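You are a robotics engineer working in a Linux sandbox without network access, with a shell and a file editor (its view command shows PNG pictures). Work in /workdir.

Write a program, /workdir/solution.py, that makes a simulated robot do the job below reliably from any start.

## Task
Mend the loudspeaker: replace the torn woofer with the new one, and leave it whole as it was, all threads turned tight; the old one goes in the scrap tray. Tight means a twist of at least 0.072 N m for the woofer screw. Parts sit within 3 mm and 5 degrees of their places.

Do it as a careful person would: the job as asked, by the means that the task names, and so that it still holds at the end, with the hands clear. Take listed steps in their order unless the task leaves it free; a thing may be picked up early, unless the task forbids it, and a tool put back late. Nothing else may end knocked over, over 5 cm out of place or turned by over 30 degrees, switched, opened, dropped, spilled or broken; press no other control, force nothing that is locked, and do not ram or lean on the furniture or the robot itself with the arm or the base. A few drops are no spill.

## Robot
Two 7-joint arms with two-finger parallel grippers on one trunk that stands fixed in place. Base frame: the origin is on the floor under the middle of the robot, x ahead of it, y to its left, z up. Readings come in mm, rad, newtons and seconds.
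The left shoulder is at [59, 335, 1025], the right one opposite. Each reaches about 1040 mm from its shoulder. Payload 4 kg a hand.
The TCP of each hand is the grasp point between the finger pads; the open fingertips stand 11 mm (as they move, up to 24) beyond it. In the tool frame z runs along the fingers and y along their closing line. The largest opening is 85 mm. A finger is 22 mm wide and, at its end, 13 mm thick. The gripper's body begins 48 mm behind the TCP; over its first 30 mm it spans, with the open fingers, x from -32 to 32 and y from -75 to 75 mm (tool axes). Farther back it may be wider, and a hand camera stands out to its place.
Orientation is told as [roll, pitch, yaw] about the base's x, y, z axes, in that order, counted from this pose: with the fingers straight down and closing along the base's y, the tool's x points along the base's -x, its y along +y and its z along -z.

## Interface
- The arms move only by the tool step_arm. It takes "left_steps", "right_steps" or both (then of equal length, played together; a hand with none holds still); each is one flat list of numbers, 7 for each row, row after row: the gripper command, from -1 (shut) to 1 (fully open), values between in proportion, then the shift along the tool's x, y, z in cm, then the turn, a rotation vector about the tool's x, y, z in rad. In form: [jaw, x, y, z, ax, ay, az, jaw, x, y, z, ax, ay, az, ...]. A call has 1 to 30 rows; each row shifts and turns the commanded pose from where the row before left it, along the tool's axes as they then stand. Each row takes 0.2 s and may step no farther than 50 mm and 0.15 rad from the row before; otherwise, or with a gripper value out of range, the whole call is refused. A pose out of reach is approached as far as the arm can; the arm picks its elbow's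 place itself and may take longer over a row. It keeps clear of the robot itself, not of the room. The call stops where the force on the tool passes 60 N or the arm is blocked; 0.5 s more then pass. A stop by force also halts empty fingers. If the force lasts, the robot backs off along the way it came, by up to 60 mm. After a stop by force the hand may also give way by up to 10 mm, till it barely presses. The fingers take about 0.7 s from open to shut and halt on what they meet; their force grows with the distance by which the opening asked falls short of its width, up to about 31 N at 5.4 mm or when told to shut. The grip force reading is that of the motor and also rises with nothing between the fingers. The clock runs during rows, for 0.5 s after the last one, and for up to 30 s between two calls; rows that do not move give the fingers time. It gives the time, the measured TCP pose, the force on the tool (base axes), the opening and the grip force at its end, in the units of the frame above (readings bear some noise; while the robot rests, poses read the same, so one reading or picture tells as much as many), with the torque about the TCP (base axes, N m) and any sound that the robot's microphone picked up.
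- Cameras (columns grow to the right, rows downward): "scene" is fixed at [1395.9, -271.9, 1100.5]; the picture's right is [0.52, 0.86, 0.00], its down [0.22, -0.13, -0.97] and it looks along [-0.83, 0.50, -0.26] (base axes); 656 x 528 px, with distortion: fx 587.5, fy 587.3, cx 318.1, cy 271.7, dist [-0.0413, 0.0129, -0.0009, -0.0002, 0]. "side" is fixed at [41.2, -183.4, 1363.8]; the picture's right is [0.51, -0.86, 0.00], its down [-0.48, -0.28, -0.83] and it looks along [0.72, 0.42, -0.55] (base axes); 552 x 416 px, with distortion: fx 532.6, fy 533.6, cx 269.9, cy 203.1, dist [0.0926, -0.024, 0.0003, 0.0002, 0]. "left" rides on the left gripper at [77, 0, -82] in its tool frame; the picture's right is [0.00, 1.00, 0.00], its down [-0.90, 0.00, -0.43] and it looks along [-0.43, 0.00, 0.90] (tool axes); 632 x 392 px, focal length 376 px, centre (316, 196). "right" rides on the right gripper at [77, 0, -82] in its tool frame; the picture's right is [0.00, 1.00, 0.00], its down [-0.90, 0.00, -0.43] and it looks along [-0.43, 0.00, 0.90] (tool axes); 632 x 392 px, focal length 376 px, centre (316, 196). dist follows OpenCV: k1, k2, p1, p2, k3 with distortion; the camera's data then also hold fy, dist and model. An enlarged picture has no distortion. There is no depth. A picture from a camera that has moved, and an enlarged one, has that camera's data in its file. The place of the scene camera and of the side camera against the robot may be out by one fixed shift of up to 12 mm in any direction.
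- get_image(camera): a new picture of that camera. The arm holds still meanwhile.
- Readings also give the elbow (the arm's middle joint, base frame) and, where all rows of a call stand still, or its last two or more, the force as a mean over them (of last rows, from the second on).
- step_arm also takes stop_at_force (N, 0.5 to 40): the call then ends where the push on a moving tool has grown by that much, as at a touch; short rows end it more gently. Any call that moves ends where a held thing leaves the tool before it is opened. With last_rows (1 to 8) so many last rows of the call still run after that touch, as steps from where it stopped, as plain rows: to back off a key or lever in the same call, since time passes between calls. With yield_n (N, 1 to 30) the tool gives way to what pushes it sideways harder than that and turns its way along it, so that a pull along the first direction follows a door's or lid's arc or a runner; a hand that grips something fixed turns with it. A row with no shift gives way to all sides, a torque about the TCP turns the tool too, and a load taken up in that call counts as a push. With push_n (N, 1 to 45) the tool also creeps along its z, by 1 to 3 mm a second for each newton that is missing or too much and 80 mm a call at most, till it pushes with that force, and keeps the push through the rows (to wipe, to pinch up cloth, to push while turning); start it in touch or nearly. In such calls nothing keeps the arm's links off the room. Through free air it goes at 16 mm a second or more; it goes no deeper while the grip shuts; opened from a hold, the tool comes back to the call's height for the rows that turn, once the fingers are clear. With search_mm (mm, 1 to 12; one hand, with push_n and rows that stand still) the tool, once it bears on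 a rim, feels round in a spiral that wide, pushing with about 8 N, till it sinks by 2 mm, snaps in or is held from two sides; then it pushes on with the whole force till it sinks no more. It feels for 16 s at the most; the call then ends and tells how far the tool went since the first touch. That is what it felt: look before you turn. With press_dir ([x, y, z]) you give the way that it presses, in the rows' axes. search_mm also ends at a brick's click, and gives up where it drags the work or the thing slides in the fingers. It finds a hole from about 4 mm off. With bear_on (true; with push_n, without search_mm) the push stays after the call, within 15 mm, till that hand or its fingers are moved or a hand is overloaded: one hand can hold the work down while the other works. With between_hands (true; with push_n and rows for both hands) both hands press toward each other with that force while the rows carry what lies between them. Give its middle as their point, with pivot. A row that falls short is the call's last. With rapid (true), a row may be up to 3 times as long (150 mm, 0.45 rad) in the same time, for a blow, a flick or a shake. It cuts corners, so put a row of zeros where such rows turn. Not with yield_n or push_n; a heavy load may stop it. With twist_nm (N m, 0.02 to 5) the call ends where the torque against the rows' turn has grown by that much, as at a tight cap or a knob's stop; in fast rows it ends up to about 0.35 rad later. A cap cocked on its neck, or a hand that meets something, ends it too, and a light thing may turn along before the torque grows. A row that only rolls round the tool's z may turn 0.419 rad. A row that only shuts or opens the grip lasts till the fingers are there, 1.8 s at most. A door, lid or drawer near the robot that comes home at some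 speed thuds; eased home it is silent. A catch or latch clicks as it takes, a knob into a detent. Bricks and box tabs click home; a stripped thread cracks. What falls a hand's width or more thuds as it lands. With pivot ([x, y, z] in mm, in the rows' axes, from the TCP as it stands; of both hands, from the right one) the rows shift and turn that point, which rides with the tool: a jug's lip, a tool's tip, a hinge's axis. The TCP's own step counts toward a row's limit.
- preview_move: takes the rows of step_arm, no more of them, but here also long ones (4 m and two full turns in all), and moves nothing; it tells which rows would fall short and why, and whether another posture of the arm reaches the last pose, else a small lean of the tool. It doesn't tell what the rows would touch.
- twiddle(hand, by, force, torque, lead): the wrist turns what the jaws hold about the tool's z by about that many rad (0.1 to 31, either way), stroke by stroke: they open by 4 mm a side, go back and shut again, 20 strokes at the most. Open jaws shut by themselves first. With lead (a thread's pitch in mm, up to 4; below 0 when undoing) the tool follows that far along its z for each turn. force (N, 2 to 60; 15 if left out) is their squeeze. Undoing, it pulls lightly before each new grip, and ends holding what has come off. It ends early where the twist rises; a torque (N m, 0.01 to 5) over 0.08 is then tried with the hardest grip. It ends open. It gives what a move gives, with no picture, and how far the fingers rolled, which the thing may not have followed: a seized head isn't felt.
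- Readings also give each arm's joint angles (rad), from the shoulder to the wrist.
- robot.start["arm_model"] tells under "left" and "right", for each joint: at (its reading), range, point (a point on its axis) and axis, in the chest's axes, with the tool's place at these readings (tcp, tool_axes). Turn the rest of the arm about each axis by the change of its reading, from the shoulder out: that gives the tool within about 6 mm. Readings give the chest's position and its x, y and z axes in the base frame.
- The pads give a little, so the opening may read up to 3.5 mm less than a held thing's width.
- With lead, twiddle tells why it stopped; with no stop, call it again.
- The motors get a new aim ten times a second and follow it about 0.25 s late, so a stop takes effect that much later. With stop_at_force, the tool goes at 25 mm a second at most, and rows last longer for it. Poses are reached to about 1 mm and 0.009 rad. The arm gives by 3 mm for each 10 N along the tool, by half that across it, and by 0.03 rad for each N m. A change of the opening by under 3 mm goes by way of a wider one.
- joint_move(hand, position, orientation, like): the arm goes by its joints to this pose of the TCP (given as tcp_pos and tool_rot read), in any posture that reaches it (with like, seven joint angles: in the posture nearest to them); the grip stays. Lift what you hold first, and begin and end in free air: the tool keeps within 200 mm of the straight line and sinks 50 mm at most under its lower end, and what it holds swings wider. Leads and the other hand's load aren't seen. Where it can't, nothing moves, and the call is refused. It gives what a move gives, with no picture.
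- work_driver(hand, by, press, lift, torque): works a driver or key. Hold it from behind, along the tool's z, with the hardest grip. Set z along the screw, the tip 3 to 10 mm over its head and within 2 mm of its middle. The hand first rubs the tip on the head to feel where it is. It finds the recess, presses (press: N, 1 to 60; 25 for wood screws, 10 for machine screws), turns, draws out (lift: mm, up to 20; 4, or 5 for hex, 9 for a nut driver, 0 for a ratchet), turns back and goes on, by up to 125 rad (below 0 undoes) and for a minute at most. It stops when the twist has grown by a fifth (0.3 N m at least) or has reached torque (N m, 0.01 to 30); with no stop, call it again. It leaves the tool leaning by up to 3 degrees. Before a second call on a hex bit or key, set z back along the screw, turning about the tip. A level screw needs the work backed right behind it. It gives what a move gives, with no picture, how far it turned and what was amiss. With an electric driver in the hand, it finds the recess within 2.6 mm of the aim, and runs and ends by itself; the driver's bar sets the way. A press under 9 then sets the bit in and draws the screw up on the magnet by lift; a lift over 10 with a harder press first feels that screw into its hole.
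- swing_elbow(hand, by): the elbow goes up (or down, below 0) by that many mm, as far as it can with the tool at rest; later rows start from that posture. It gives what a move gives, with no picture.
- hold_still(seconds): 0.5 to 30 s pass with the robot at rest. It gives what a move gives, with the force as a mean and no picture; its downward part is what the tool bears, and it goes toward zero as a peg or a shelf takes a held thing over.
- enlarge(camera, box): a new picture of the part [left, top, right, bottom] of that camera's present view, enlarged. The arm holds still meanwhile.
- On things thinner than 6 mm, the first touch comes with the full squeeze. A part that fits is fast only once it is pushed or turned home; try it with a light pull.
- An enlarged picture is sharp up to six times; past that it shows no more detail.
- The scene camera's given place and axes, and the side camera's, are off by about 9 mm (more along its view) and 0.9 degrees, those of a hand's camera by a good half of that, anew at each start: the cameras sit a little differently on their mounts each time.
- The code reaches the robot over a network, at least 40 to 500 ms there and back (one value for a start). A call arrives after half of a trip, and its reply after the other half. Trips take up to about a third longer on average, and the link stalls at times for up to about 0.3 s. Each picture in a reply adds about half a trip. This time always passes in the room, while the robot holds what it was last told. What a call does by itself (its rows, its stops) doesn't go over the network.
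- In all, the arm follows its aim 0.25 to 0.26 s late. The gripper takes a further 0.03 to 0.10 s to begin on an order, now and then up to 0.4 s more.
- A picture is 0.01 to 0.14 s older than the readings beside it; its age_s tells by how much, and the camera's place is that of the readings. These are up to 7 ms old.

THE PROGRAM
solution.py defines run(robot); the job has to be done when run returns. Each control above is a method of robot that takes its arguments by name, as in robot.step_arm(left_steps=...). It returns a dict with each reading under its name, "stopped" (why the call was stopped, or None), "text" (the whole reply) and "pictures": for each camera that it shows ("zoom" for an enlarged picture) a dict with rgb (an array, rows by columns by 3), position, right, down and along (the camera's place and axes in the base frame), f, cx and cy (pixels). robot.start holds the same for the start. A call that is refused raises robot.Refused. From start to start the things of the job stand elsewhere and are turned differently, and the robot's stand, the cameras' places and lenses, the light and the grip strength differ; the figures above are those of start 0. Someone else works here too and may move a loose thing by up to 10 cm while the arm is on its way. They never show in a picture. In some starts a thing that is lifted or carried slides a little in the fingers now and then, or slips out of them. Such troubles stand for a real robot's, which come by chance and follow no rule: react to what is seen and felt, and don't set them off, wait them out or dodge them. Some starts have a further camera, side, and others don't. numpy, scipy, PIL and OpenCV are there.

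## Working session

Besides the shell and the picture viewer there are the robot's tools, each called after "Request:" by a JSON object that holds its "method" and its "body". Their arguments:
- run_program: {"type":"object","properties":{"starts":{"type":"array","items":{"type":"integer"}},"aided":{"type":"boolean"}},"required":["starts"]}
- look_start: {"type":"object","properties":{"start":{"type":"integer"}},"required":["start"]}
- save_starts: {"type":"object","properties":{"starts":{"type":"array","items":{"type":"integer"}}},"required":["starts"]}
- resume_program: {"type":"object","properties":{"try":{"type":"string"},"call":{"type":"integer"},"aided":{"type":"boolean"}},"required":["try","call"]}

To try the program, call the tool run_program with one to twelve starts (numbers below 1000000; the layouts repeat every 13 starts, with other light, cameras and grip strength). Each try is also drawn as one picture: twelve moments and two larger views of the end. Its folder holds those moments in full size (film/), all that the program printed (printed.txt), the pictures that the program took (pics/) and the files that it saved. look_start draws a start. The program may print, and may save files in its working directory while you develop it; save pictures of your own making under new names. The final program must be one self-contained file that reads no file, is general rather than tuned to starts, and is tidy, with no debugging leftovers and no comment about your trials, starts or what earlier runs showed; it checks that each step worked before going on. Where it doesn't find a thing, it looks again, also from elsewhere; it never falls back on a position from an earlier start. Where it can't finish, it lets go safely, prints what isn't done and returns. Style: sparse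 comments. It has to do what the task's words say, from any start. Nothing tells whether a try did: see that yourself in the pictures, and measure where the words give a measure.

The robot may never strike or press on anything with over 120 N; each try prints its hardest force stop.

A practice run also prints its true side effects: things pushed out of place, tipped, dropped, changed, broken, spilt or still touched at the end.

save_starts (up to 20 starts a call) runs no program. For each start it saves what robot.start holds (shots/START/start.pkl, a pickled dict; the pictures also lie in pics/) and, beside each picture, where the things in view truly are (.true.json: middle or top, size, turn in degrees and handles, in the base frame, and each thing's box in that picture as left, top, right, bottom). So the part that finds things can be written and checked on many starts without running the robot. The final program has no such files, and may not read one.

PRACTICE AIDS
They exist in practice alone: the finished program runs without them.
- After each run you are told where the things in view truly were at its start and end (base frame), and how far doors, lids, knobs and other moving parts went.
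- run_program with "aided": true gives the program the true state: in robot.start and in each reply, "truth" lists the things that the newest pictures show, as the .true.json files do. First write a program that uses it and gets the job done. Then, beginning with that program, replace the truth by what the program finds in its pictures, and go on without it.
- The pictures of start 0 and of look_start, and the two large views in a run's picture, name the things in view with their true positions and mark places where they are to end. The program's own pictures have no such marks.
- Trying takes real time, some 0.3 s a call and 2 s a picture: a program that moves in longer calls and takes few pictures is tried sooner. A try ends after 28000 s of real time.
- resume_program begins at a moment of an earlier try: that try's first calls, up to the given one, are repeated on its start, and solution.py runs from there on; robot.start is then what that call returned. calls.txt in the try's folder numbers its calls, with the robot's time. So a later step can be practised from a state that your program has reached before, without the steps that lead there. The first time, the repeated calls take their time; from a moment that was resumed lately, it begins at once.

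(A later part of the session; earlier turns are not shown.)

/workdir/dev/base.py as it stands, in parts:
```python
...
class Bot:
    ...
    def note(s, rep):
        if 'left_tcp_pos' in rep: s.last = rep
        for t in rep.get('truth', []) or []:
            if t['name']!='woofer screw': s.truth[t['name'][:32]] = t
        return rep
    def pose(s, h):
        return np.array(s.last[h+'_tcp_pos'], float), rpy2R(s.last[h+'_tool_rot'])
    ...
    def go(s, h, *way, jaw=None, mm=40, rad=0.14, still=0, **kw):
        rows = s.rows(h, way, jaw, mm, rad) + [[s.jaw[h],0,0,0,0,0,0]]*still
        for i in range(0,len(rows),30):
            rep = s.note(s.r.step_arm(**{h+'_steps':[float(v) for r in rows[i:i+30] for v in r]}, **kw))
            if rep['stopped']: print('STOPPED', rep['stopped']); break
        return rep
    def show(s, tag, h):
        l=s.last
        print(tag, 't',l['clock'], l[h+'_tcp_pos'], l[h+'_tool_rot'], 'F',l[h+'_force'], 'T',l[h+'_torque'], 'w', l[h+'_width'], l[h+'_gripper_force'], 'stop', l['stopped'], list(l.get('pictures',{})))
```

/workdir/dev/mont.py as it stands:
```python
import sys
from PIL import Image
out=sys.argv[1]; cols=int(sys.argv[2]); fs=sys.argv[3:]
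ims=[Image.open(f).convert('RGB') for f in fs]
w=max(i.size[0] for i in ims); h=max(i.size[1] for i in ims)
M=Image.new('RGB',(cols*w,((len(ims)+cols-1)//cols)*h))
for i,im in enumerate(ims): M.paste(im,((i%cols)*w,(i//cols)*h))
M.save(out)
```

```bash
cd /workdir; R=runs/003_start0; cat $R/printed.txt | cut -c1-600 | head -90; cat $R/calls.txt | cut -c1-300; ls $R/pics/*.png; python3 dev/mont.py view/a.png 3 $(ls $R/pics/*.png | tail -9 | grep -v 009_)
```

```text
above t 1.3 [426.3, 289.2, 1008.5] [0.0, 0.0, -0.14] F [-0.6, 0.0, -0.9] T [0.0, -0.08, 0.0] w 68.3 0.0 stop None []
around t 3.7 [425.6, 290.6, 930.2] [-0.002, 0.0, -0.14] F [-0.3, -0.3, -0.4] T [-0.01, -0.01, 0.01] w 68.3 0.0 stop None []
gripped t 5.8 [425.7, 290.3, 930.7] [-0.003, -0.002, -0.14] F [0.0, 0.5, 0.0] T [0.02, 0.01, -0.02] w 45.7 28.4 stop None []
lifted t 9.2 [425.6, 290.4, 1079.4] [-0.003, 0.0, -0.14] F [-0.4, 0.1, -4.0] T [0.03, 0.0, 0.0] w 45.7 29.2 stop None []
{'name': 'electric cross screwdriver', 'centre': [426.0, 289.0, 1048.0], 'size': [42.0, 42.0, 134.0], 'yaw': -8.0, 'tilt': 1, 'foot_top_z': [980.0, 1115.0]} {'name': 'electric cross screwdriver shaft', 'centre': [426.0, 288.0, 944.0], 'moves': 'turns', 'axis': [0.0, 0.02, 1.0], 'pivot': [426.0, 287.0, 895.0], 'now': 0.2, 'shut_open': [0.0, 360.0]}
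{'name': 'electric cross screwdriver', 'centre': [426.0, 289.0, 1048.0], 'size': [42.0, 42.0, 134.0], 'yaw': -8.0, 'tilt': 1, 'foot_top_z': [980.0, 1115.0]} {'name': 'electric cross screwdriver shaft', 'centre': [426.0, 288.0, 944.0], 'moves': 'turns', 'axis': [0.0, 0.02, 1.0], 'pivot': [426.0, 287.0, 895.0], 'now': 0.2, 'shut_open': [0.0, 360.0]}
[   0.4   -3.4 -184.4]
over screw t 12.2 [626.5, 184.1, 1065.0] [0.0, -0.002, -0.14] F [-0.2, 0.0, -2.9] T [-0.01, 0.01, 0.01] w 45.7 29.4 stop None []
{'name': 'electric cross screwdriver', 'centre': [627.0, 184.0, 1033.0], 'size': [42.0, 42.0, 134.0], 'yaw': -8.0, 'tilt': 1, 'foot_top_z': [966.0, 1101.0]} {'name': 'electric cross screwdriver shaft', 'centre': [627.0, 182.0, 930.0], 'moves': 'turns', 'axis': [0.0, 0.01, 1.0], 'pivot': [627.0, 182.0, 880.0], 'now': 0.2, 'shut_open': [0.0, 360.0]}
clock: 102.3
left_tcp_pos: [625.5, 181.6, 1062.4]
left_tool_rot: [0.017, -0.004, -0.14]
left_force: [0.4, -0.7, -3.5]
left_torque: [-0.01, 0.0, -0.02]
left_width: 45.7
left_gripper_force: 28.6
left_joint angles: [0.073, 0.75, -0.538, 0.777, 0.375, 1.684, 2.841]
left_elbow: [344.3, 318.0, 1336.9]
right_tcp_pos: [439.8, -134.7, 1097.2]
right_tool_rot: [0.0, 0.0, 0.0]
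right_force: [0.0, -0.4, -0.3]
right_torque: [0.03, 0.01, 0.0]
right_width: 85.1
right_gripper_force: 0.0
right_joint angles: [0.089, 0.321, -0.555, 1.358, 0.168, 1.51, 2.512]
right_elbow: [189.9, -325.1, 1427.0]
chest position: [0.2, 0.0, 1024.8]
chest axes: [[1.0, 0.0, -0.0001], [0.0, 1.0, 0.0], [0.0001, 0.0, 1.0]]
turned: 0.0
stopped: it comes no further out
[{'name': 'spare loudspeaker', 'centre': [666.0, 184.0, 806.0], 'size': [150.0, 230.0, 133.0], 'yaw': 2.0, 'tilt': 0, 'foot_top_z': [740.0, 873.0]}, {'name': 'new woofer', 'centre': [462.0, 99.0, 773.0], 'size': [98.0, 98.0, 67.0], 'yaw': -99.0, 'tilt': 0, 'foot_top_z': [740.0, 807.0]}, {'name': 'woofer screw', 'centre': [630.0, 104.0, 867.0], 'size': [9.0, 9.0, 16.0], 'yaw': 2.0, 'tilt': 0, 'foot_top_z': [859.0, 875.0]}, {'name': 'woofer screw', 'centre': [627.0, 182.0, 872.0], 'size': [9.0, 9.0, 16.0], 'yaw': -17.0, 'tilt': 0, 'foot_top_z': [864.0, 880.0]}, {'name': 'woofer screw', 'centre':
lifted t 104.8 [624.4, 181.2, 1081.6] [0.017, -0.004, -0.14] F [-0.4, -0.2, -3.1] T [0.02, 0.01, 0.01] w 45.7 29.2 stop None []
[{'name': 'spare loudspeaker', 'centre': [666.0, 184.0, 806.0], 'size': [150.0, 230.0, 133.0], 'yaw': 2.0, 'tilt': 0, 'foot_top_z': [740.0, 873.0]}, {'name': 'new woofer', 'centre': [462.0, 99.0, 773.0], 'size': [98.0, 98.0, 67.0], 'yaw': -99.0, 'tilt': 0, 'foot_top_z': [740.0, 807.0]}, {'name': 'woofer screw', 'centre': [630.0, 104.0, 867.0], 'size': [9.0, 9.0, 16.0], 'yaw': 2.0, 'tilt': 0, 'foot_top_z': [859.0, 875.0]}, {'name': 'woofer screw', 'centre': [627.0, 182.0, 872.0], 'size': [9.0, 9.0, 16.0], 'yaw': -19.0, 'tilt': 0, 'foot_top_z': [864.0, 880.0]}, {'name': 'woofer screw', 'centre':
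1 1.3 s step_arm
2 1.4 s get_image
3 3.7 s step_arm
4 5.8 s step_arm
5 5.9 s get_image
6 9.2 s step_arm
7 9.3 s get_image
8 9.5 s get_image
9 12.2 s step_arm
10 12.4 s enlarge
11 12.6 s enlarge
12 102.3 s work_driver
13 102.4 s enlarge
14 102.6 s enlarge
15 104.8 s step_arm
16 104.9 s enlarge
17 105.1 s enlarge
runs/003_start0/pics/000_left.png
runs/003_start0/pics/000_right.png
runs/003_start0/pics/000_scene.png
runs/003_start0/pics/000_side.png
runs/003_start0/pics/002_left.png
runs/003_start0/pics/006_left.png
runs/003_start0/pics/008_left.png
runs/003_start0/pics/009_side.png
runs/003_start0/pics/012_zoom.png
runs/003_start0/pics/013_zoom.png
runs/003_start0/pics/016_zoom.png
runs/003_start0/pics/017_zoom.png
runs/003_start0/pics/019_zoom.png
runs/003_start0/pics/020_zoom.png
```

View /workdir/view/a.png

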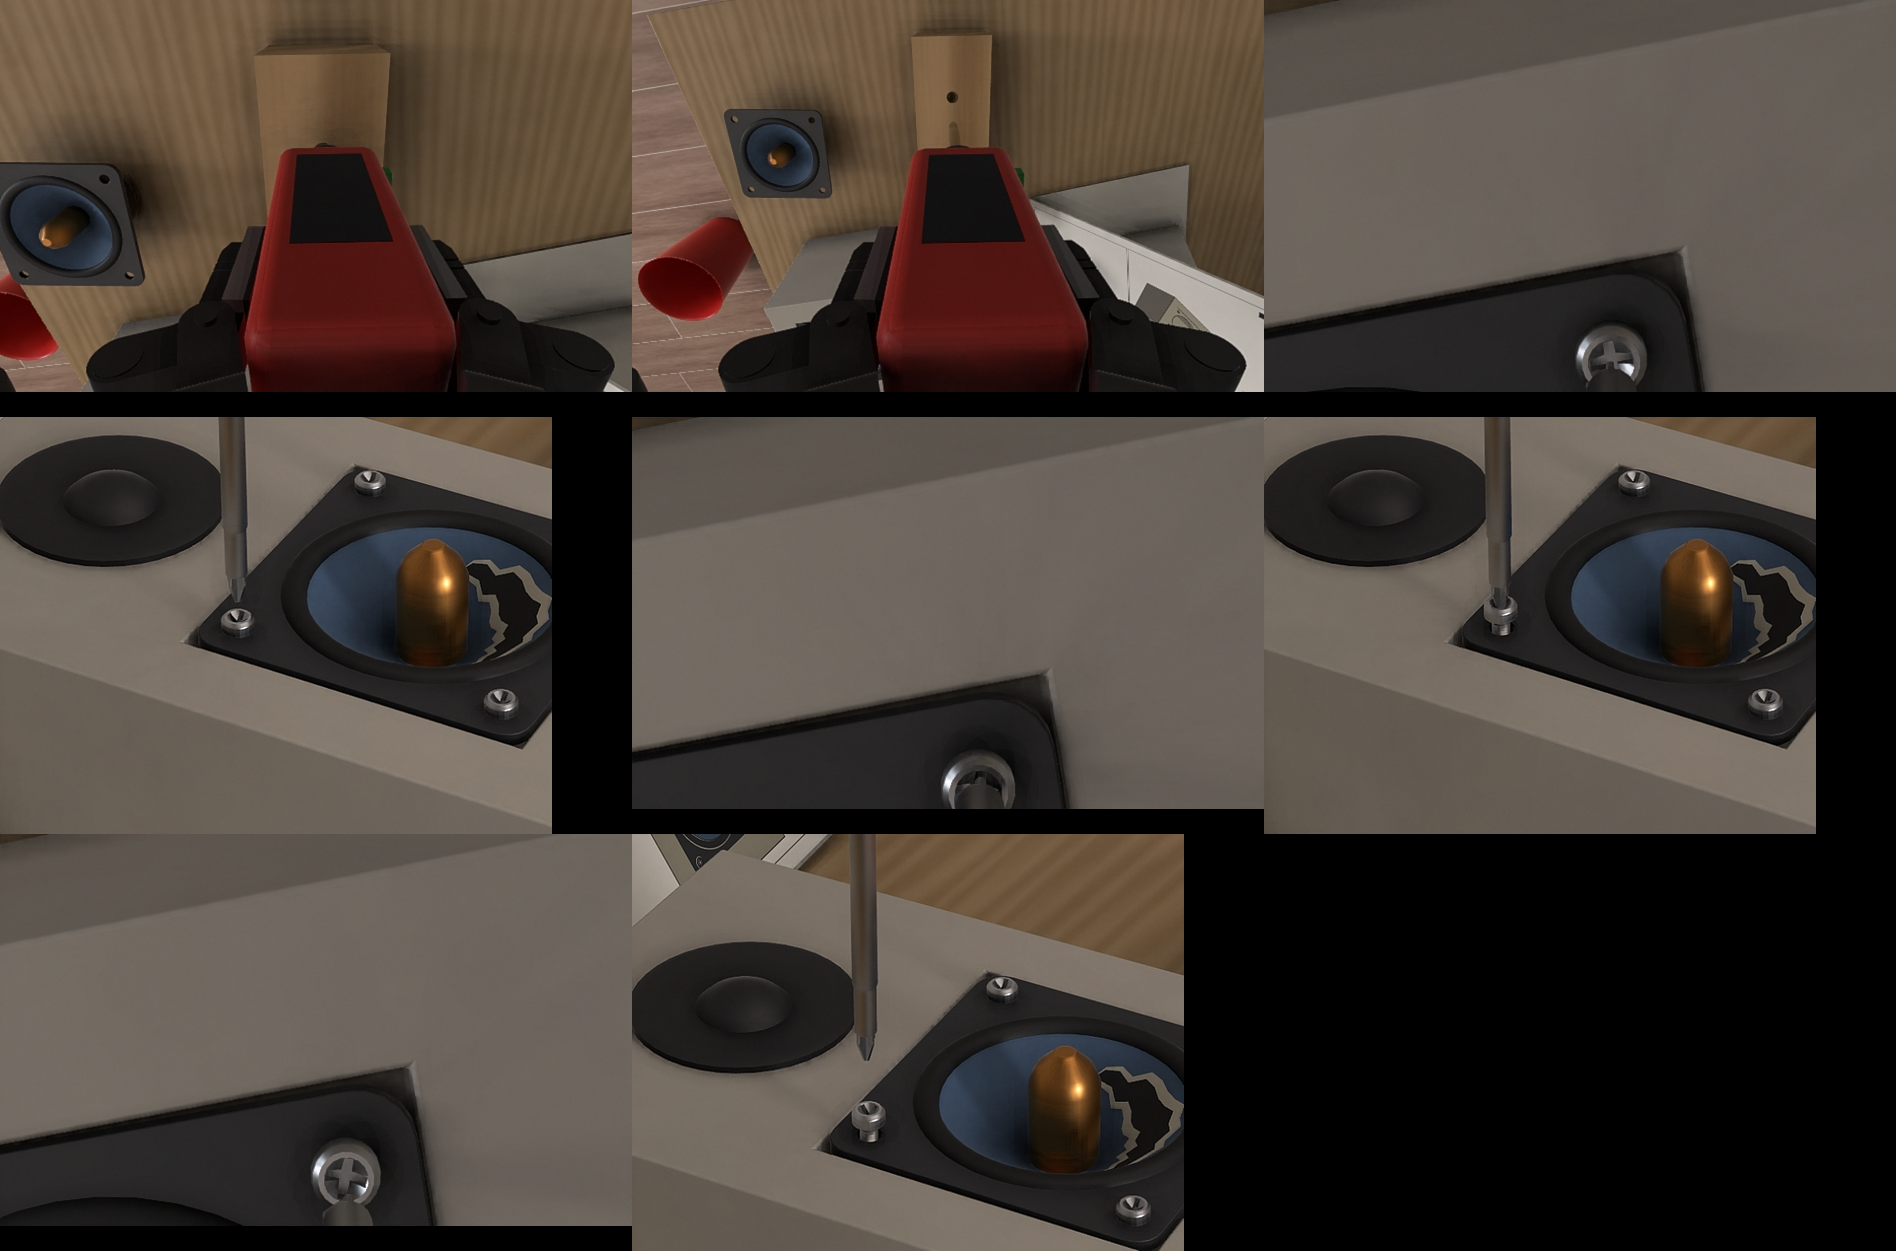

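```bash
cd /workdir; cat >> dev/base.py <<'E'
def screws(rep): return [(t['centre'],t['yaw'],t['tilt']) for t in rep['truth'] if t['name']=='woofer screw']
def shaft(rep): return [(t['pivot'],t['axis'],t['now']) for t in rep['truth'] if t['name'].endswith('shaft')]
def extra(rep): return [l for l in rep['text'].split('\n') if not l.startswith(('left_','right_','chest','clock'))]
E
cat > dev/e3.py <<'E'
def run(robot):
    b=Bot(robot); b.jaw['left']=-1
    b.note(robot.step_arm(left_steps=[-1,0,0,0,0,0,0]))
    def look():
        r=b.note(robot.enlarge(camera='side', box=[225,175,317,244])); print('   ',screws(r),shaft(r))
    p,R=b.pose('left')
    b.go('left', (p+[1.5,0.5,-11],None), mm=5, still=3); b.show('lowered','left'); look()
    r=b.note(robot.work_driver(hand='left', by=-1, press=5, lift=20)); b.show('wd','left'); print(extra(r)); look()
    r=b.note(robot.enlarge(camera='left', box=[263,85,369,151]))
    p,R=b.pose('left')
    b.go('left', (p+[0,0,10],None), mm=5, still=3); b.show('up','left'); look()
E
cat dev/base.py dev/e3.py > solution.py
```

```text
(no output)
```

Request:
{"method": "resume_program", "body": {"try": "003_start0", "call": 17, "aided": true}}

```text
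start 0: the program ran to its end; ended at 186 s after 8 calls; force stops 0; side effects: speaker tools power is still touched; picture: runs/004_start0/film.png
truly, at the start (base frame, mm): spare loudspeaker middle [666.0, 184.0, 806.0], turned 2.0 degrees; new woofer middle [462.0, 99.0, 773.0], turned -99.0 degrees; woofer screw middle [630.0, 104.0, 867.0], turned 2.0 degrees; woofer screw middle [627.0, 182.0, 867.0], turned 2.0 degrees; woofer screw middle [708.0, 106.0, 867.0], turned 2.0 degrees; woofer screw middle [705.0, 184.0, 867.0], turned 2.0 degrees; torn woofer middle [667.0, 144.0, 853.0], turned 2.0 degrees; scrap tray top [885.0, 125.0, 744.0], turned 0.0 degrees; electric cross screwdriver middle [426.0, 289.0, 899.0], turned -8.0 degrees; cross screwdriver middle [509.0, 276.0, 841.0], turned -8.0 degrees; way bar (green end pushed in: it drives in; red: o middle [427.0, 293.0, 848.0], slid to -5.0 (shut -5.0, open 5.0); electric cross screwdriver shaft middle [426.0, 288.0, 795.0], turned to -0.0 degrees (shut 0.0, open 360.0); tool block middle [468.0, 282.0, 775.0], turned -8.0 degrees
truly, at the end (base frame, mm): spare loudspeaker middle [666.0, 184.0, 806.0], turned 2.0 degrees; new woofer middle [462.0, 99.0, 773.0], turned -99.0 degrees; woofer screw middle [630.0, 104.0, 867.0], turned 2.0 degrees; woofer screw middle [627.0, 182.0, 872.0], turned 41.0 degrees; woofer screw middle [708.0, 106.0, 867.0], turned 2.0 degrees; woofer screw middle [705.0, 184.0, 867.0], turned 2.0 degrees; torn woofer middle [667.0, 144.0, 853.0], turned 2.0 degrees; scrap tray top [885.0, 125.0, 744.0], turned 0.0 degrees; electric cross screwdriver middle [627.0, 181.0, 1079.0], turned 58.0 degrees; way bar (green end pushed in: it drives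 in; red: o middle [623.0, 183.0, 1029.0], slid to -5.0 (shut -5.0, open 5.0); electric cross screwdriver shaft middle [628.0, 181.0, 976.0], turned to 12583.1 degrees (shut 0.0, open 360.0); cross screwdriver middle [507.0, 275.0, 841.0], turned -7.0 degrees; tool block middle [467.0, 281.0, 775.0], turned -7.0 degrees; leaflet middle [777.0, 476.0, 873.0], turned 5.0 degrees; screw stand middle [831.0, 318.0, 746.0], turned 5.0 degrees
truly, parts that move: way bar (green end pushed in: it drives in; red: o slides from -5 (shut) to 5 (open) mm: -5 at the start, -5 to -5 on the way, -5 at the end; electric cross screwdriver shaft turns from 0 (shut) to 360 (open) degrees: -0 at the start, -0 to 12583.1 on the way, 12583.1 at the end
lowered t 99.9 [627.0, 181.9, 1071.5] [0.017, -0.005, -0.136] F [1.4, -0.9, -2.8] T [0.01, -0.02, 0.01] w 45.5 28.7 stop None []
    [([630.0, 104.0, 867.0], 2.0, 0), ([627.0, 182.0, 872.0], 9.0, 0), ([708.0, 106.0, 867.0], 2.0, 0), ([705.0, 184.0, 867.0], 2.0, 0)] [([628.0, 182.0, 887.0], [0.0, 0.0, 1.0], 11892.9)]
wd t 183.5 [626.0, 179.6, 1101.7] [0.01, -0.009, 1.012] F [0.0, -0.1, -3.7] T [-0.03, -0.02, 0.01] w 45.1 28.5 stop nothing hangs on the bit []
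['turned: 0.0', 'stopped: nothing hangs on the bit']
    [([630.0, 104.0, 867.0], 2.0, 0), ([627.0, 182.0, 872.0], 41.0, 0), ([708.0, 106.0, 867.0], 2.0, 0), ([705.0, 184.0, 867.0], 2.0, 0)] [([628.0, 181.0, 917.0], [-0.01, 0.0, 1.0], 12583.1)]
up t 185.6 [626.3, 179.4, 1111.2] [0.01, -0.009, 1.012] F [-0.6, -0.7, -2.3] T [0.0, 0.01, -0.01] w 45.1 28.7 stop None []
    [([630.0, 104.0, 867.0], 2.0, 0), ([627.0, 182.0, 872.0], 41.0, 0), ([708.0, 106.0, 867.0], 2.0, 0), ([705.0, 184.0, 867.0], 2.0, 0)] [([628.0, 181.0, 926.0], [-0.01, 0.0, 1.0], 12583.1)]
```

```bash
cd /workdir; cat > dev/e3.py <<'E'
def run(robot):
    b=Bot(robot); b.jaw['left']=-1
    b.note(robot.step_arm(left_steps=[-1,0,0,0,0,0,0]))
    def look(tag):
        b.show(tag,'left')
        r=b.note(robot.enlarge(camera='side', box=[225,175,317,244])); print('   ',screws(r)[1],shaft(r))
    look('start')
    tip=np.array(shaft(b.note(robot.get_image(camera='side')))[0][0])
    p,R=b.pose('left')
    b.go('left', (p+np.array([627,182,884])-tip,None), mm=5, still=3); look('lowered')
    for F in (2,4,6,8,10,13):
        r=b.go('left', still=10, push_n=F); print(extra(r)); look('push %d'%F)
        p,R=b.pose('left')
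        b.go('left', (p+[0,0,8],None), mm=2, still=3); look('up')
E
cat dev/base.py dev/e3.py > solution.py
```

```text
(no output)
```

Request:
{"method": "resume_program", "body": {"try": "003_start0", "call": 17, "aided": true}}

```text
start 0: the program ran to its end; ended at 131 s after 29 calls; force stops 0; side effects: speaker tools power is still touched; picture: runs/005_start0/film.png
truly, at the start (base frame, mm): spare loudspeaker middle [666.0, 184.0, 806.0], turned 2.0 degrees; new woofer middle [462.0, 99.0, 773.0], turned -99.0 degrees; woofer screw middle [630.0, 104.0, 867.0], turned 2.0 degrees; woofer screw middle [627.0, 182.0, 867.0], turned 2.0 degrees; woofer screw middle [708.0, 106.0, 867.0], turned 2.0 degrees; woofer screw middle [705.0, 184.0, 867.0], turned 2.0 degrees; torn woofer middle [667.0, 144.0, 853.0], turned 2.0 degrees; scrap tray top [885.0, 125.0, 744.0], turned 0.0 degrees; electric cross screwdriver middle [426.0, 289.0, 899.0], turned -8.0 degrees; cross screwdriver middle [509.0, 276.0, 841.0], turned -8.0 degrees; way bar (green end pushed in: it drives in; red: o middle [427.0, 293.0, 848.0], slid to -5.0 (shut -5.0, open 5.0); electric cross screwdriver shaft middle [426.0, 288.0, 795.0], turned to -0.0 degrees (shut 0.0, open 360.0); tool block middle [468.0, 282.0, 775.0], turned -8.0 degrees
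truly, at the end (base frame, mm): spare loudspeaker middle [666.0, 184.0, 806.0], turned 2.0 degrees; new woofer middle [462.0, 99.0, 773.0], turned -99.0 degrees; woofer screw middle [630.0, 104.0, 867.0], turned 2.0 degrees; woofer screw middle [627.0, 182.0, 872.0], turned 71.0 degrees; woofer screw middle [708.0, 106.0, 867.0], turned 2.0 degrees; woofer screw middle [705.0, 184.0, 867.0], turned 2.0 degrees; torn woofer middle [667.0, 144.0, 853.0], turned 2.0 degrees; scrap tray top [885.0, 125.0, 744.0], turned 0.0 degrees; electric cross screwdriver middle [626.0, 183.0, 1030.0], turned -8.0 degrees; way bar (green end pushed in: it drives in; red: o middle [627.0, 188.0, 979.0], slid to -5.0 (shut -5.0, open 5.0); electric cross screwdriver shaft middle [627.0, 183.0, 926.0], turned to 15200.1 degrees (shut 0.0, open 360.0); cross screwdriver middle [507.0, 275.0, 841.0], turned -7.0 degrees; tool block middle [467.0, 281.0, 775.0], turned -7.0 degrees; screw stand middle [831.0, 318.0, 746.0], turned 5.0 degrees; leaflet middle [777.0, 476.0, 873.0], turned 5.0 degrees; scrap tray middle [885.0, 125.0, 755.0], turned 0.0 degrees
truly, parts that move: way bar (green end pushed in: it drives in; red: o slides from -5 (shut) to 5 (open) mm: -5 at the start, -5 to -5 on the way, -5 at the end; electric cross screwdriver shaft turns from 0 (shut) to 360 (open) degrees: -0 at the start, -0 to 15200.1 on the way, 15200.1 at the end
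ow a turn about the tool's z of: [0.349, -6.283]"]
push 4 t 108.2 [625.8, 182.8, 1061.6] [0.014, -0.005, -0.136] F [0.0, -0.5, 2.3] T [-0.12, 0.04, 0.01] w 45.5 28.9 stop None []
    ([627.0, 182.0, 872.0], 5.0, 0) [([627.0, 182.0, 877.0], [0.0, 0.0, 1.0], 11892.9)]
up t 110.4 [626.1, 183.8, 1068.0] [0.018, -0.004, -0.136] F [-0.8, 0.2, -3.0] T [0.01, -0.02, -0.02] w 45.5 28.8 stop None []
    ([627.0, 182.0, 872.0], 0.0, 0) [([627.0, 184.0, 883.0], [0.0, 0.0, 1.0], 11892.9)]
["left joints allow a turn about the tool's z of: [0.349, -6.283]"]
push 6 t 113.3 [625.6, 183.1, 1061.6] [0.012, -0.007, -0.136] F [-0.4, -0.7, 3.4] T [-0.13, 0.04, 0.03] w 45.5 28.9 stop None []
    ([627.0, 182.0, 872.0], 110.0, 0) [([627.0, 182.0, 877.0], [0.0, 0.0, 1.0], 11998.0)]
up t 115.5 [626.0, 183.8, 1066.7] [0.018, -0.005, -0.136] F [-0.1, 0.3, -3.1] T [0.03, 0.0, -0.02] w 45.5 28.6 stop None []
    ([627.0, 182.0, 872.0], 157.0, 0) [([628.0, 184.0, 882.0], [0.0, 0.0, 1.0], 12056.1)]
["left joints allow a turn about the tool's z of: [0.349, -6.283]"]
push 8 t 118.4 [626.2, 183.5, 1061.6] [0.01, -0.005, -0.138] F [-1.1, -0.8, 5.5] T [-0.18, 0.17, -0.01] w 45.5 29.0 stop None []
    ([627.0, 182.0, 872.0], -165.0, 0) [([627.0, 182.0, 877.0], [0.0, 0.0, 1.0], 12443.0)]
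up t 120.7 [625.7, 183.6, 1065.0] [0.016, -0.006, -0.136] F [-0.7, 0.7, -2.9] T [-0.05, -0.02, 0.0] w 45.5 28.6 stop None []
    ([627.0, 182.0, 872.0], -14.0, 1) [([627.0, 185.0, 880.0], [0.0, -0.01, 1.0], 12596.8)]
["left joints allow a turn about the tool's z of: [0.349, -6.283]"]
push 10 t 123.5 [625.7, 183.7, 1064.6] [0.018, -0.017, -0.136] F [0.5, 0.5, 6.6] T [0.07, -0.01, -0.02] w 45.5 28.9 stop None []
    ([628.0, 181.0, 872.0], -19.0, 5) [([627.0, 185.0, 880.0], [-0.01, -0.01, 1.0], 13312.5)]
up t 125.8 [624.9, 183.7, 1064.5] [0.02, -0.005, -0.138] F [-0.7, -0.5, -3.4] T [0.0, -0.02, -0.01] w 45.5 28.3 stop None []
    ([627.0, 182.0, 872.0], -73.0, 0) [([626.0, 184.0, 879.0], [0.0, 0.0, 1.0], 13618.5)]
["left joints allow a turn about the tool's z of: [0.349, -6.283]"]
push 13 t 128.6 [624.8, 183.0, 1061.9] [0.012, -0.012, -0.138] F [-0.7, -0.7, 10.2] T [-0.1, 0.17, -0.02] w 45.5 28.4 stop None []
    ([627.0, 182.0, 872.0], -48.0, 0) [([627.0, 182.0, 877.0], [-0.01, 0.0, 1.0], 14719.4)]
up t 130.9 [625.0, 183.5, 1061.9] [0.01, -0.009, -0.138] F [-0.1, -1.9, -0.9] T [-0.23, -0.04, -0.01] w 45.5 28.5 stop None []
    ([627.0, 182.0, 872.0], 71.0, 0) [([627.0, 182.0, 877.0], [0.0, 0.0, 1.0], 15200.1)]
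```

```bash
cd /workdir; R=runs/005_start0; cat $R/printed.txt | cut -c1-300 | head -12; python3 - <<'E'
from PIL import Image
import glob
fs=sorted(glob.glob('/workdir/runs/005_start0/pics/*zoom.png'))
print(len(fs))
M=Image.new('RGB',(7*260,2*400))
for i,f in enumerate(fs[:14]):
    M.paste(Image.open(f).crop((170,130,300,330)).resize((260,400),Image.LANCZOS),((i%7)*260,(i//7)*400))
M.save('/workdir/view/a.png')
E
```

```text
start t 98.0 [625.4, 181.1, 1082.0] [0.017, -0.005, -0.136] F [-0.7, 0.1, -3.1] T [-0.01, 0.0, 0.01] w 45.5 28.6 stop None []
    ([627.0, 182.0, 872.0], 9.0, 0) [([627.0, 181.0, 897.0], [0.0, 0.0, 1.0], 11892.9)]
lowered t 100.3 [625.7, 182.7, 1069.3] [0.017, -0.005, -0.136] F [1.4, -0.9, -2.8] T [0.01, -0.02, 0.01] w 45.5 28.7 stop None []
    ([627.0, 182.0, 872.0], 9.0, 0) [([627.0, 183.0, 884.0], [0.0, 0.0, 1.0], 11892.9)]
["left joints allow a turn about the tool's z of: [0.349, -6.283]"]
push 2 t 103.1 [625.7, 182.6, 1061.6] [0.015, -0.005, -0.136] F [-0.1, 0.3, -1.5] T [-0.01, 0.02, -0.01] w 45.5 28.3 stop None []
    ([627.0, 182.0, 872.0], 5.0, 0) [([627.0, 182.0, 877.0], [0.0, 0.0, 1.0], 11892.9)]
up t 105.3 [625.5, 183.2, 1069.3] [0.017, -0.005, -0.136] F [1.0, -1.0, -3.9] T [-0.03, 0.01, -0.03] w 45.5 28.1 stop None []
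    ([627.0, 182.0, 872.0], 3.0, 0) [([627.0, 183.0, 884.0], [0.0, 0.0, 1.0], 11892.9)]
["left joints allow a turn about the tool's z of: [0.349, -6.283]"]
push 4 t 108.2 [625.8, 182.8, 1061.6] [0.014, -0.005, -0.136] F [0.0, -0.5, 2.3] T [-0.12, 0.04, 0.01] w 45.5 28.9 stop None []
    ([627.0, 182.0, 872.0], 5.0, 0) [([627.0, 182.0, 877.0], [0.0, 0.0, 1.0], 11892.9)]
15
```

View /workdir/view/a.png

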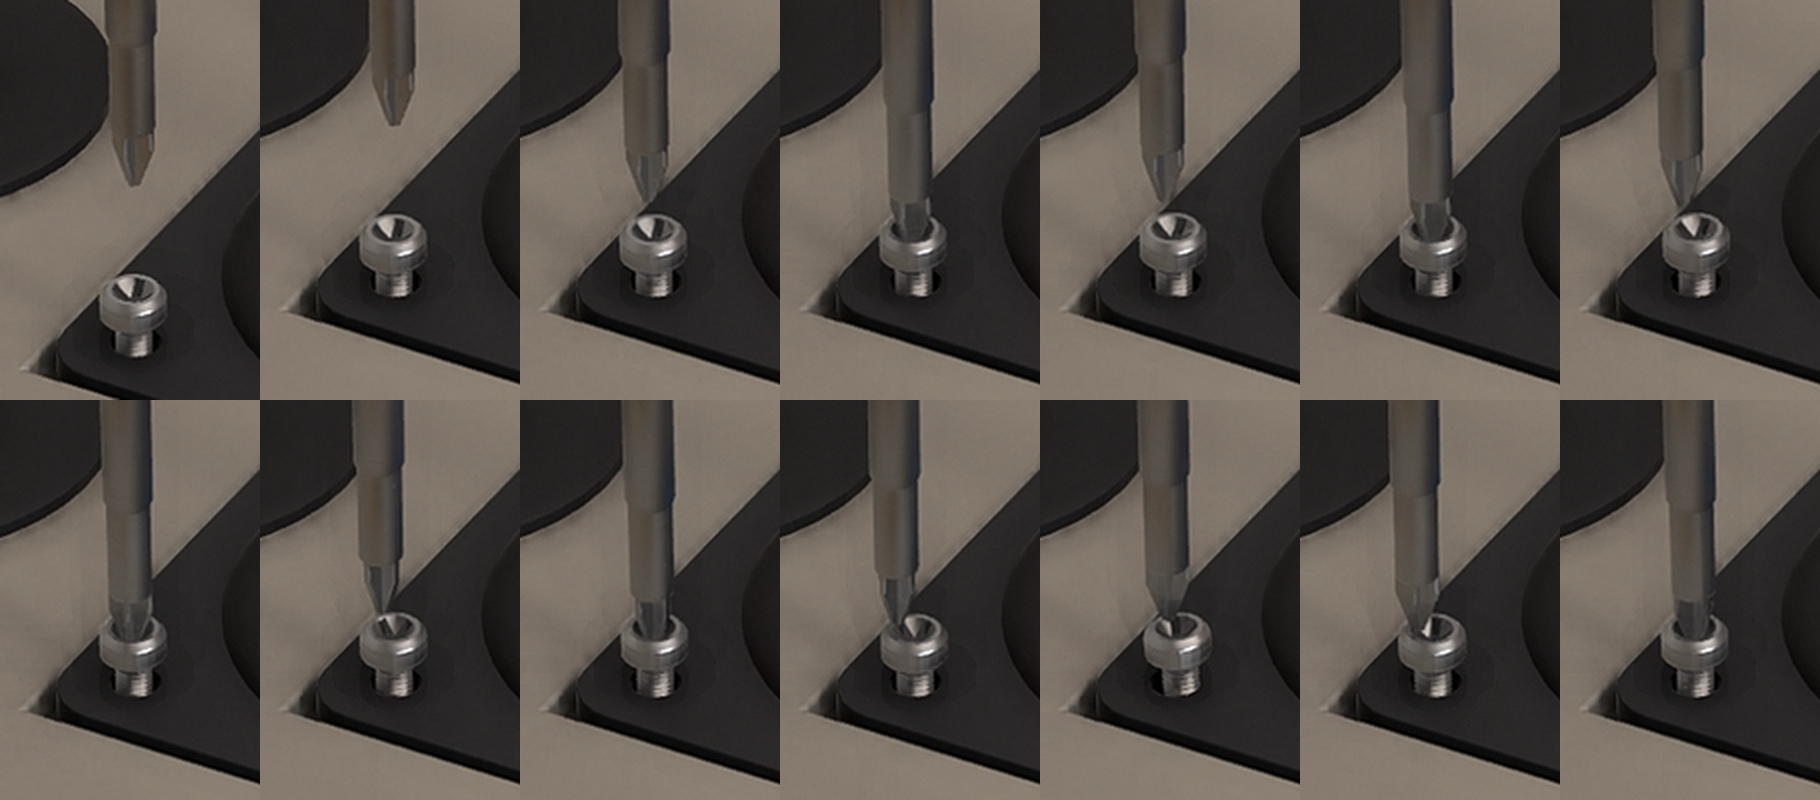

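```bash
cd /workdir; cat > dev/e3.py <<'E'
def run(robot):
    b=Bot(robot); b.jaw['left']=-1
    b.note(robot.step_arm(left_steps=[-1,0,0,0,0,0,0]))
    def look(tag):
        b.show(tag,'left')
        r=b.note(robot.enlarge(camera='side', box=[225,175,317,244])); print('   ',screws(r)[1],shaft(r))
    tip=np.array(shaft(b.note(robot.get_image(camera='side')))[0][0])
    p,R=b.pose('left')
    b.go('left', (p+np.array([627,181,884])-tip,None), mm=5, still=3); look('lowered')
    r=b.go('left', still=10, push_n=3); look('push')
    for i in range(6):
        b.note(robot.step_arm(left_steps=[-1,0,0,-0.03,0,0,0]*4)); look('up')
    r=b.go('left', still=25, push_n=12); look('push')
    for i in range(9):
        b.note(robot.step_arm(left_steps=[-1,0,0,-0.03,0,0,0]*4)); look('up')
E
cat dev/base.py dev/e3.py > solution.py; cat > dev/strip.py <<'E'
from PIL import Image
import glob,sys
run=sys.argv[1]; box=tuple(int(v) for v in sys.argv[2].split(',')); cols=int(sys.argv[3]); sc=float(sys.argv[4]) if len(sys.argv)>4 else 1
fs=sorted(glob.glob(f'/workdir/runs/{run}/pics/*zoom.png'))
if len(sys.argv)>5: fs=eval('fs['+sys.argv[5]+']')
w,h=int((box[2]-box[0])*sc),int((box[3]-box[1])*sc)
M=Image.new('RGB',(cols*w,((len(fs)+cols-1)//cols)*h))
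for i,f in enumerate(fs):
    M.paste(Image.open(f).crop(box).resize((w,h),Image.LANCZOS),((i%cols)*w,(i//cols)*h))
M.save('/workdir/view/a.png'); print(len(fs))
E
```

```text
(no output)
```

Request:
{"method": "resume_program", "body": {"try": "003_start0", "call": 17, "aided": true}}

```text
start 0: the program ran to its end; ended at 134 s after 38 calls; force stops 0; side effects: speaker tools power is still touched; picture: runs/006_start0/film.png
truly, at the start (base frame, mm): spare loudspeaker middle [666.0, 184.0, 806.0], turned 2.0 degrees; new woofer middle [462.0, 99.0, 773.0], turned -99.0 degrees; woofer screw middle [630.0, 104.0, 867.0], turned 2.0 degrees; woofer screw middle [627.0, 182.0, 867.0], turned 2.0 degrees; woofer screw middle [708.0, 106.0, 867.0], turned 2.0 degrees; woofer screw middle [705.0, 184.0, 867.0], turned 2.0 degrees; torn woofer middle [667.0, 144.0, 853.0], turned 2.0 degrees; scrap tray top [885.0, 125.0, 744.0], turned 0.0 degrees; electric cross screwdriver middle [426.0, 289.0, 899.0], turned -8.0 degrees; cross screwdriver middle [509.0, 276.0, 841.0], turned -8.0 degrees; way bar (green end pushed in: it drives in; red: o middle [427.0, 293.0, 848.0], slid to -5.0 (shut -5.0, open 5.0); electric cross screwdriver shaft middle [426.0, 288.0, 795.0], turned to -0.0 degrees (shut 0.0, open 360.0); tool block middle [468.0, 282.0, 775.0], turned -8.0 degrees
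truly, at the end (base frame, mm): spare loudspeaker middle [666.0, 184.0, 806.0], turned 2.0 degrees; new woofer middle [462.0, 99.0, 773.0], turned -99.0 degrees; woofer screw middle [630.0, 104.0, 867.0], turned 2.0 degrees; woofer screw middle [627.0, 182.0, 872.0], turned -132.0 degrees; woofer screw middle [708.0, 106.0, 867.0], turned 2.0 degrees; woofer screw middle [705.0, 184.0, 867.0], turned 2.0 degrees; torn woofer middle [667.0, 144.0, 853.0], turned 2.0 degrees; scrap tray top [885.0, 125.0, 744.0], turned 0.0 degrees; electric cross screwdriver middle [626.0, 181.0, 1031.0], turned -8.0 degrees; way bar (green end pushed in: it drives in; red: o middle [627.0, 186.0, 981.0], slid to -5.0 (shut -5.0, open 5.0); electric cross screwdriver shaft middle [627.0, 181.0, 927.0], turned to 16436.5 degrees (shut 0.0, open 360.0); cross screwdriver middle [507.0, 275.0, 841.0], turned -7.0 degrees; tool block middle [467.0, 281.0, 775.0], turned -7.0 degrees; screw stand middle [831.0, 318.0, 746.0], turned 5.0 degrees; leaflet middle [777.0, 476.0, 873.0], turned 5.0 degrees; scrap tray middle [885.0, 125.0, 755.0], turned 0.0 degrees
truly, parts that move: way bar (green end pushed in: it drives in; red: o slides from -5 (shut) to 5 (open) mm: -5 at the start, -5 to -5 on the way, -5 at the end; electric cross screwdriver shaft turns from 0 (shut) to 360 (open) degrees: -0 at the start, -0 to 16436.5 on the way, 16436.5 at the end
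, -3.8] T [0.01, 0.02, 0.0] w 45.5 28.4 stop None []
    ([627.0, 182.0, 872.0], 5.0, 0) [([627.0, 182.0, 881.0], [0.0, 0.0, 1.0], 11892.9)]
up t 112.8 [625.5, 181.4, 1066.8] [0.017, -0.005, -0.136] F [-0.1, 0.0, -3.7] T [-0.01, 0.0, -0.02] w 45.5 29.0 stop None []
    ([627.0, 182.0, 872.0], 5.0, 0) [([627.0, 181.0, 882.0], [0.0, 0.0, 1.0], 11892.9)]
push t 118.6 [625.1, 181.3, 1061.7] [0.019, -0.012, -0.136] F [-0.4, 1.0, 9.1] T [0.11, 0.08, -0.04] w 45.5 28.1 stop None []
    ([628.0, 182.0, 872.0], -28.0, 0) [([628.0, 182.0, 877.0], [-0.01, 0.0, 1.0], 14380.5)]
up t 120.2 [625.3, 181.3, 1061.7] [0.017, -0.01, -0.136] F [-0.4, 1.0, 7.2] T [0.11, 0.06, -0.02] w 45.5 28.7 stop None []
    ([628.0, 182.0, 872.0], -57.0, 0) [([628.0, 182.0, 877.0], [-0.01, 0.0, 1.0], 15071.5)]
up t 121.9 [625.2, 181.3, 1061.7] [0.02, -0.01, -0.136] F [0.5, 0.5, 4.9] T [0.06, 0.07, 0.02] w 45.5 28.6 stop None []
    ([628.0, 182.0, 872.0], 72.0, 0) [([627.0, 182.0, 877.0], [-0.01, 0.0, 1.0], 15560.8)]
up t 123.5 [625.4, 181.3, 1061.7] [0.017, -0.009, -0.136] F [-0.7, 0.3, 2.9] T [0.05, 0.02, 0.0] w 45.5 28.6 stop None []
    ([627.0, 182.0, 872.0], 26.0, 0) [([627.0, 182.0, 877.0], [-0.01, 0.0, 1.0], 15874.8)]
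up t 125.2 [625.5, 181.2, 1061.7] [0.017, -0.009, -0.136] F [0.4, 0.6, 2.9] T [0.06, 0.02, 0.0] w 45.5 29.0 stop None []
    ([627.0, 182.0, 872.0], -168.0, 0) [([628.0, 181.0, 877.0], [-0.01, 0.0, 1.0], 16041.6)]
up t 126.8 [625.5, 181.3, 1061.7] [0.017, -0.007, -0.136] F [0.1, 0.1, 2.6] T [0.08, 0.05, 0.0] w 45.5 28.1 stop None []
    ([627.0, 181.0, 872.0], -3.0, 0) [([627.0, 182.0, 877.0], [0.0, 0.0, 1.0], 16206.6)]
up t 128.4 [625.4, 181.2, 1061.7] [0.018, -0.005, -0.136] F [-0.2, -0.6, 2.1] T [0.01, -0.03, -0.01] w 45.5 27.8 stop None []
    ([627.0, 182.0, 872.0], 163.0, 0) [([627.0, 182.0, 877.0], [0.0, 0.0, 1.0], 16372.8)]
up t 130.1 [625.6, 181.8, 1061.7] [0.016, -0.005, -0.136] F [-0.8, -1.2, 1.0] T [-0.08, -0.01, 0.01] w 45.5 29.2 stop None []
    ([627.0, 182.0, 872.0], -133.0, 0) [([627.0, 182.0, 877.0], [0.0, 0.0, 1.0], 16436.5)]
up t 131.7 [625.2, 181.3, 1062.0] [0.018, -0.005, -0.136] F [-0.2, -0.2, -3.4] T [0.0, -0.01, 0.01] w 45.5 28.5 stop None []
    ([627.0, 182.0, 872.0], -132.0, 0) [([627.0, 181.0, 877.0], [0.0, 0.0, 1.0], 16436.5)]
up t 133.4 [625.3, 181.3, 1063.2] [0.018, -0.005, -0.136] F [-0.5, -0.6, -2.9] T [-0.02, 0.0, 0.03] w 45.5 28.4 stop None []
    ([627.0, 182.0, 872.0], -132.0, 0) [([627.0, 181.0, 878.0], [0.0, 0.0, 1.0], 16436.5)]
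```

```bash
cd /workdir; cat runs/006_start0/printed.txt; python3 dev/strip.py 006_start0 190,170,290,310 9 1.6 1:
```

```text
lowered t 100.1 [625.7, 181.2, 1069.3] [0.017, -0.005, -0.136] F [1.4, -0.9, -2.8] T [0.01, -0.02, 0.01] w 45.5 28.7 stop None []
    ([627.0, 182.0, 872.0], 9.0, 0) [([627.0, 181.0, 884.0], [0.0, 0.0, 1.0], 11892.9)]
push t 102.9 [625.3, 181.4, 1061.6] [0.017, -0.005, -0.136] F [-0.2, 0.6, 2.6] T [0.04, 0.02, -0.01] w 45.5 28.3 stop None []
    ([627.0, 182.0, 872.0], 5.0, 0) [([627.0, 181.0, 877.0], [0.0, 0.0, 1.0], 11892.9)]
up t 104.5 [625.7, 181.9, 1061.6] [0.014, -0.004, -0.136] F [0.1, -0.4, -1.8] T [-0.08, 0.02, -0.03] w 45.5 28.1 stop None []
    ([627.0, 182.0, 872.0], 5.0, 0) [([627.0, 182.0, 877.0], [0.0, 0.0, 1.0], 11892.9)]
up t 106.2 [625.6, 181.8, 1062.5] [0.017, -0.005, -0.136] F [0.0, 0.3, -3.0] T [0.01, 0.01, -0.01] w 45.5 28.8 stop None []
    ([627.0, 182.0, 872.0], 5.0, 0) [([627.0, 182.0, 878.0], [0.0, 0.0, 1.0], 11892.9)]
up t 107.8 [626.0, 181.9, 1063.7] [0.017, -0.005, -0.136] F [0.9, -0.4, -2.4] T [0.0, 0.02, 0.01] w 45.5 28.6 stop None []
    ([627.0, 182.0, 872.0], 5.0, 0) [([627.0, 182.0, 879.0], [0.0, 0.0, 1.0], 11892.9)]
up t 109.5 [625.6, 180.9, 1064.6] [0.017, -0.005, -0.136] F [-0.1, 0.4, -3.8] T [-0.02, 0.0, 0.03] w 45.5 29.1 stop None []
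    ([627.0, 182.0, 872.0], 5.0, 0) [([627.0, 181.0, 880.0], [0.0, 0.0, 1.0], 11892.9)]
up t 111.1 [625.8, 182.1, 1065.7] [0.016, -0.005, -0.136] F [-0.2, 0.7, -3.8] T [0.01, 0.02, 0.0] w 45.5 28.4 stop None []
    ([627.0, 182.0, 872.0], 5.0, 0) [([627.0, 182.0, 881.0], [0.0, 0.0, 1.0], 11892.9)]
up t 112.8 [625.5, 181.4, 1066.8] [0.017, -0.005, -0.136] F [-0.1, 0.0, -3.7] T [-0.01, 0.0, -0.02] w 45.5 29.0 stop None []
    ([627.0, 182.0, 872.0], 5.0, 0) [([627.0, 181.0, 882.0], [0.0, 0.0, 1.0], 11892.9)]
push t 118.6 [625.1, 181.3, 1061.7] [0.019, -0.012, -0.136] F [-0.4, 1.0, 9.1] T [0.11, 0.08, -0.04] w 45.5 28.1 stop None []
    ([628.0, 182.0, 872.0], -28.0, 0) [([628.0, 182.0, 877.0], [-0.01, 0.0, 1.0], 14380.5)]
up t 120.2 [625.3, 181.3, 1061.7] [0.017, -0.01, -0.136] F [-0.4, 1.0, 7.2] T [0.11, 0.06, -0.02] w 45.5 28.7 stop None []
    ([628.0, 182.0, 872.0], -57.0, 0) [([628.0, 182.0, 877.0], [-0.01, 0.0, 1.0], 15071.5)]
up t 121.9 [625.2, 181.3, 1061.7] [0.02, -0.01, -0.136] F [0.5, 0.5, 4.9] T [0.06, 0.07, 0.02] w 45.5 28.6 stop None []
    ([628.0, 182.0, 872.0], 72.0, 0) [([627.0, 182.0, 877.0], [-0.01, 0.0, 1.0], 15560.8)]
up t 123.5 [625.4, 181.3, 1061.7] [0.017, -0.009, -0.136] F [-0.7, 0.3, 2.9] T [0.05, 0.02, 0.0] w 45.5 28.6 stop None []
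    ([627.0, 182.0, 872.0], 26.0, 0) [([627.0, 182.0, 877.0], [-0.01, 0.0, 1.0], 15874.8)]
up t 125.2 [625.5, 181.2, 1061.7] [0.017, -0.009, -0.136] F [0.4, 0.6, 2.9] T [0.06, 0.02, 0.0] w 45.5 29.0 stop None []
    ([627.0, 182.0, 872.0], -168.0, 0) [([628.0, 181.0, 877.0], [-0.01, 0.0, 1.0], 16041.6)]
up t 126.8 [625.5, 181.3, 1061.7] [0.017, -0.007, -0.136] F [0.1, 0.1, 2.6] T [0.08, 0.05, 0.0] w 45.5 28.1 stop None []
    ([627.0, 181.0, 872.0], -3.0, 0) [([627.0, 182.0, 877.0], [0.0, 0.0, 1.0], 16206.6)]
up t 128.4 [625.4, 181.2, 1061.7] [0.018, -0.005, -0.136] F [-0.2, -0.6, 2.1] T [0.01, -0.03, -0.01] w 45.5 27.8 stop None []
    ([627.0, 182.0, 872.0], 163.0, 0) [([627.0, 182.0, 877.0], [0.0, 0.0, 1.0], 16372.8)]
up t 130.1 [625.6, 181.8, 1061.7] [0.016, -0.005, -0.136] F [-0.8, -1.2, 1.0] T [-0.08, -0.01, 0.01] w 45.5 29.2 stop None []
    ([627.0, 182.0, 872.0], -133.0, 0) [([627.0, 182.0, 877.0], [0.0, 0.0, 1.0], 16436.5)]
up t 131.7 [625.2, 181.3, 1062.0] [0.018, -0.005, -0.136] F [-0.2, -0.2, -3.4] T [0.0, -0.01, 0.01] w 45.5 28.5 stop None []
    ([627.0, 182.0, 872.0], -132.0, 0) [([627.0, 181.0, 877.0], [0.0, 0.0, 1.0], 16436.5)]
up t 133.4 [625.3, 181.3, 1063.2] [0.018, -0.005, -0.136] F [-0.5, -0.6, -2.9] T [-0.02, 0.0, 0.03] w 45.5 28.4 stop None []
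    ([627.0, 182.0, 872.0], -132.0, 0) [([627.0, 181.0, 878.0], [0.0, 0.0, 1.0], 16436.5)]
18
```

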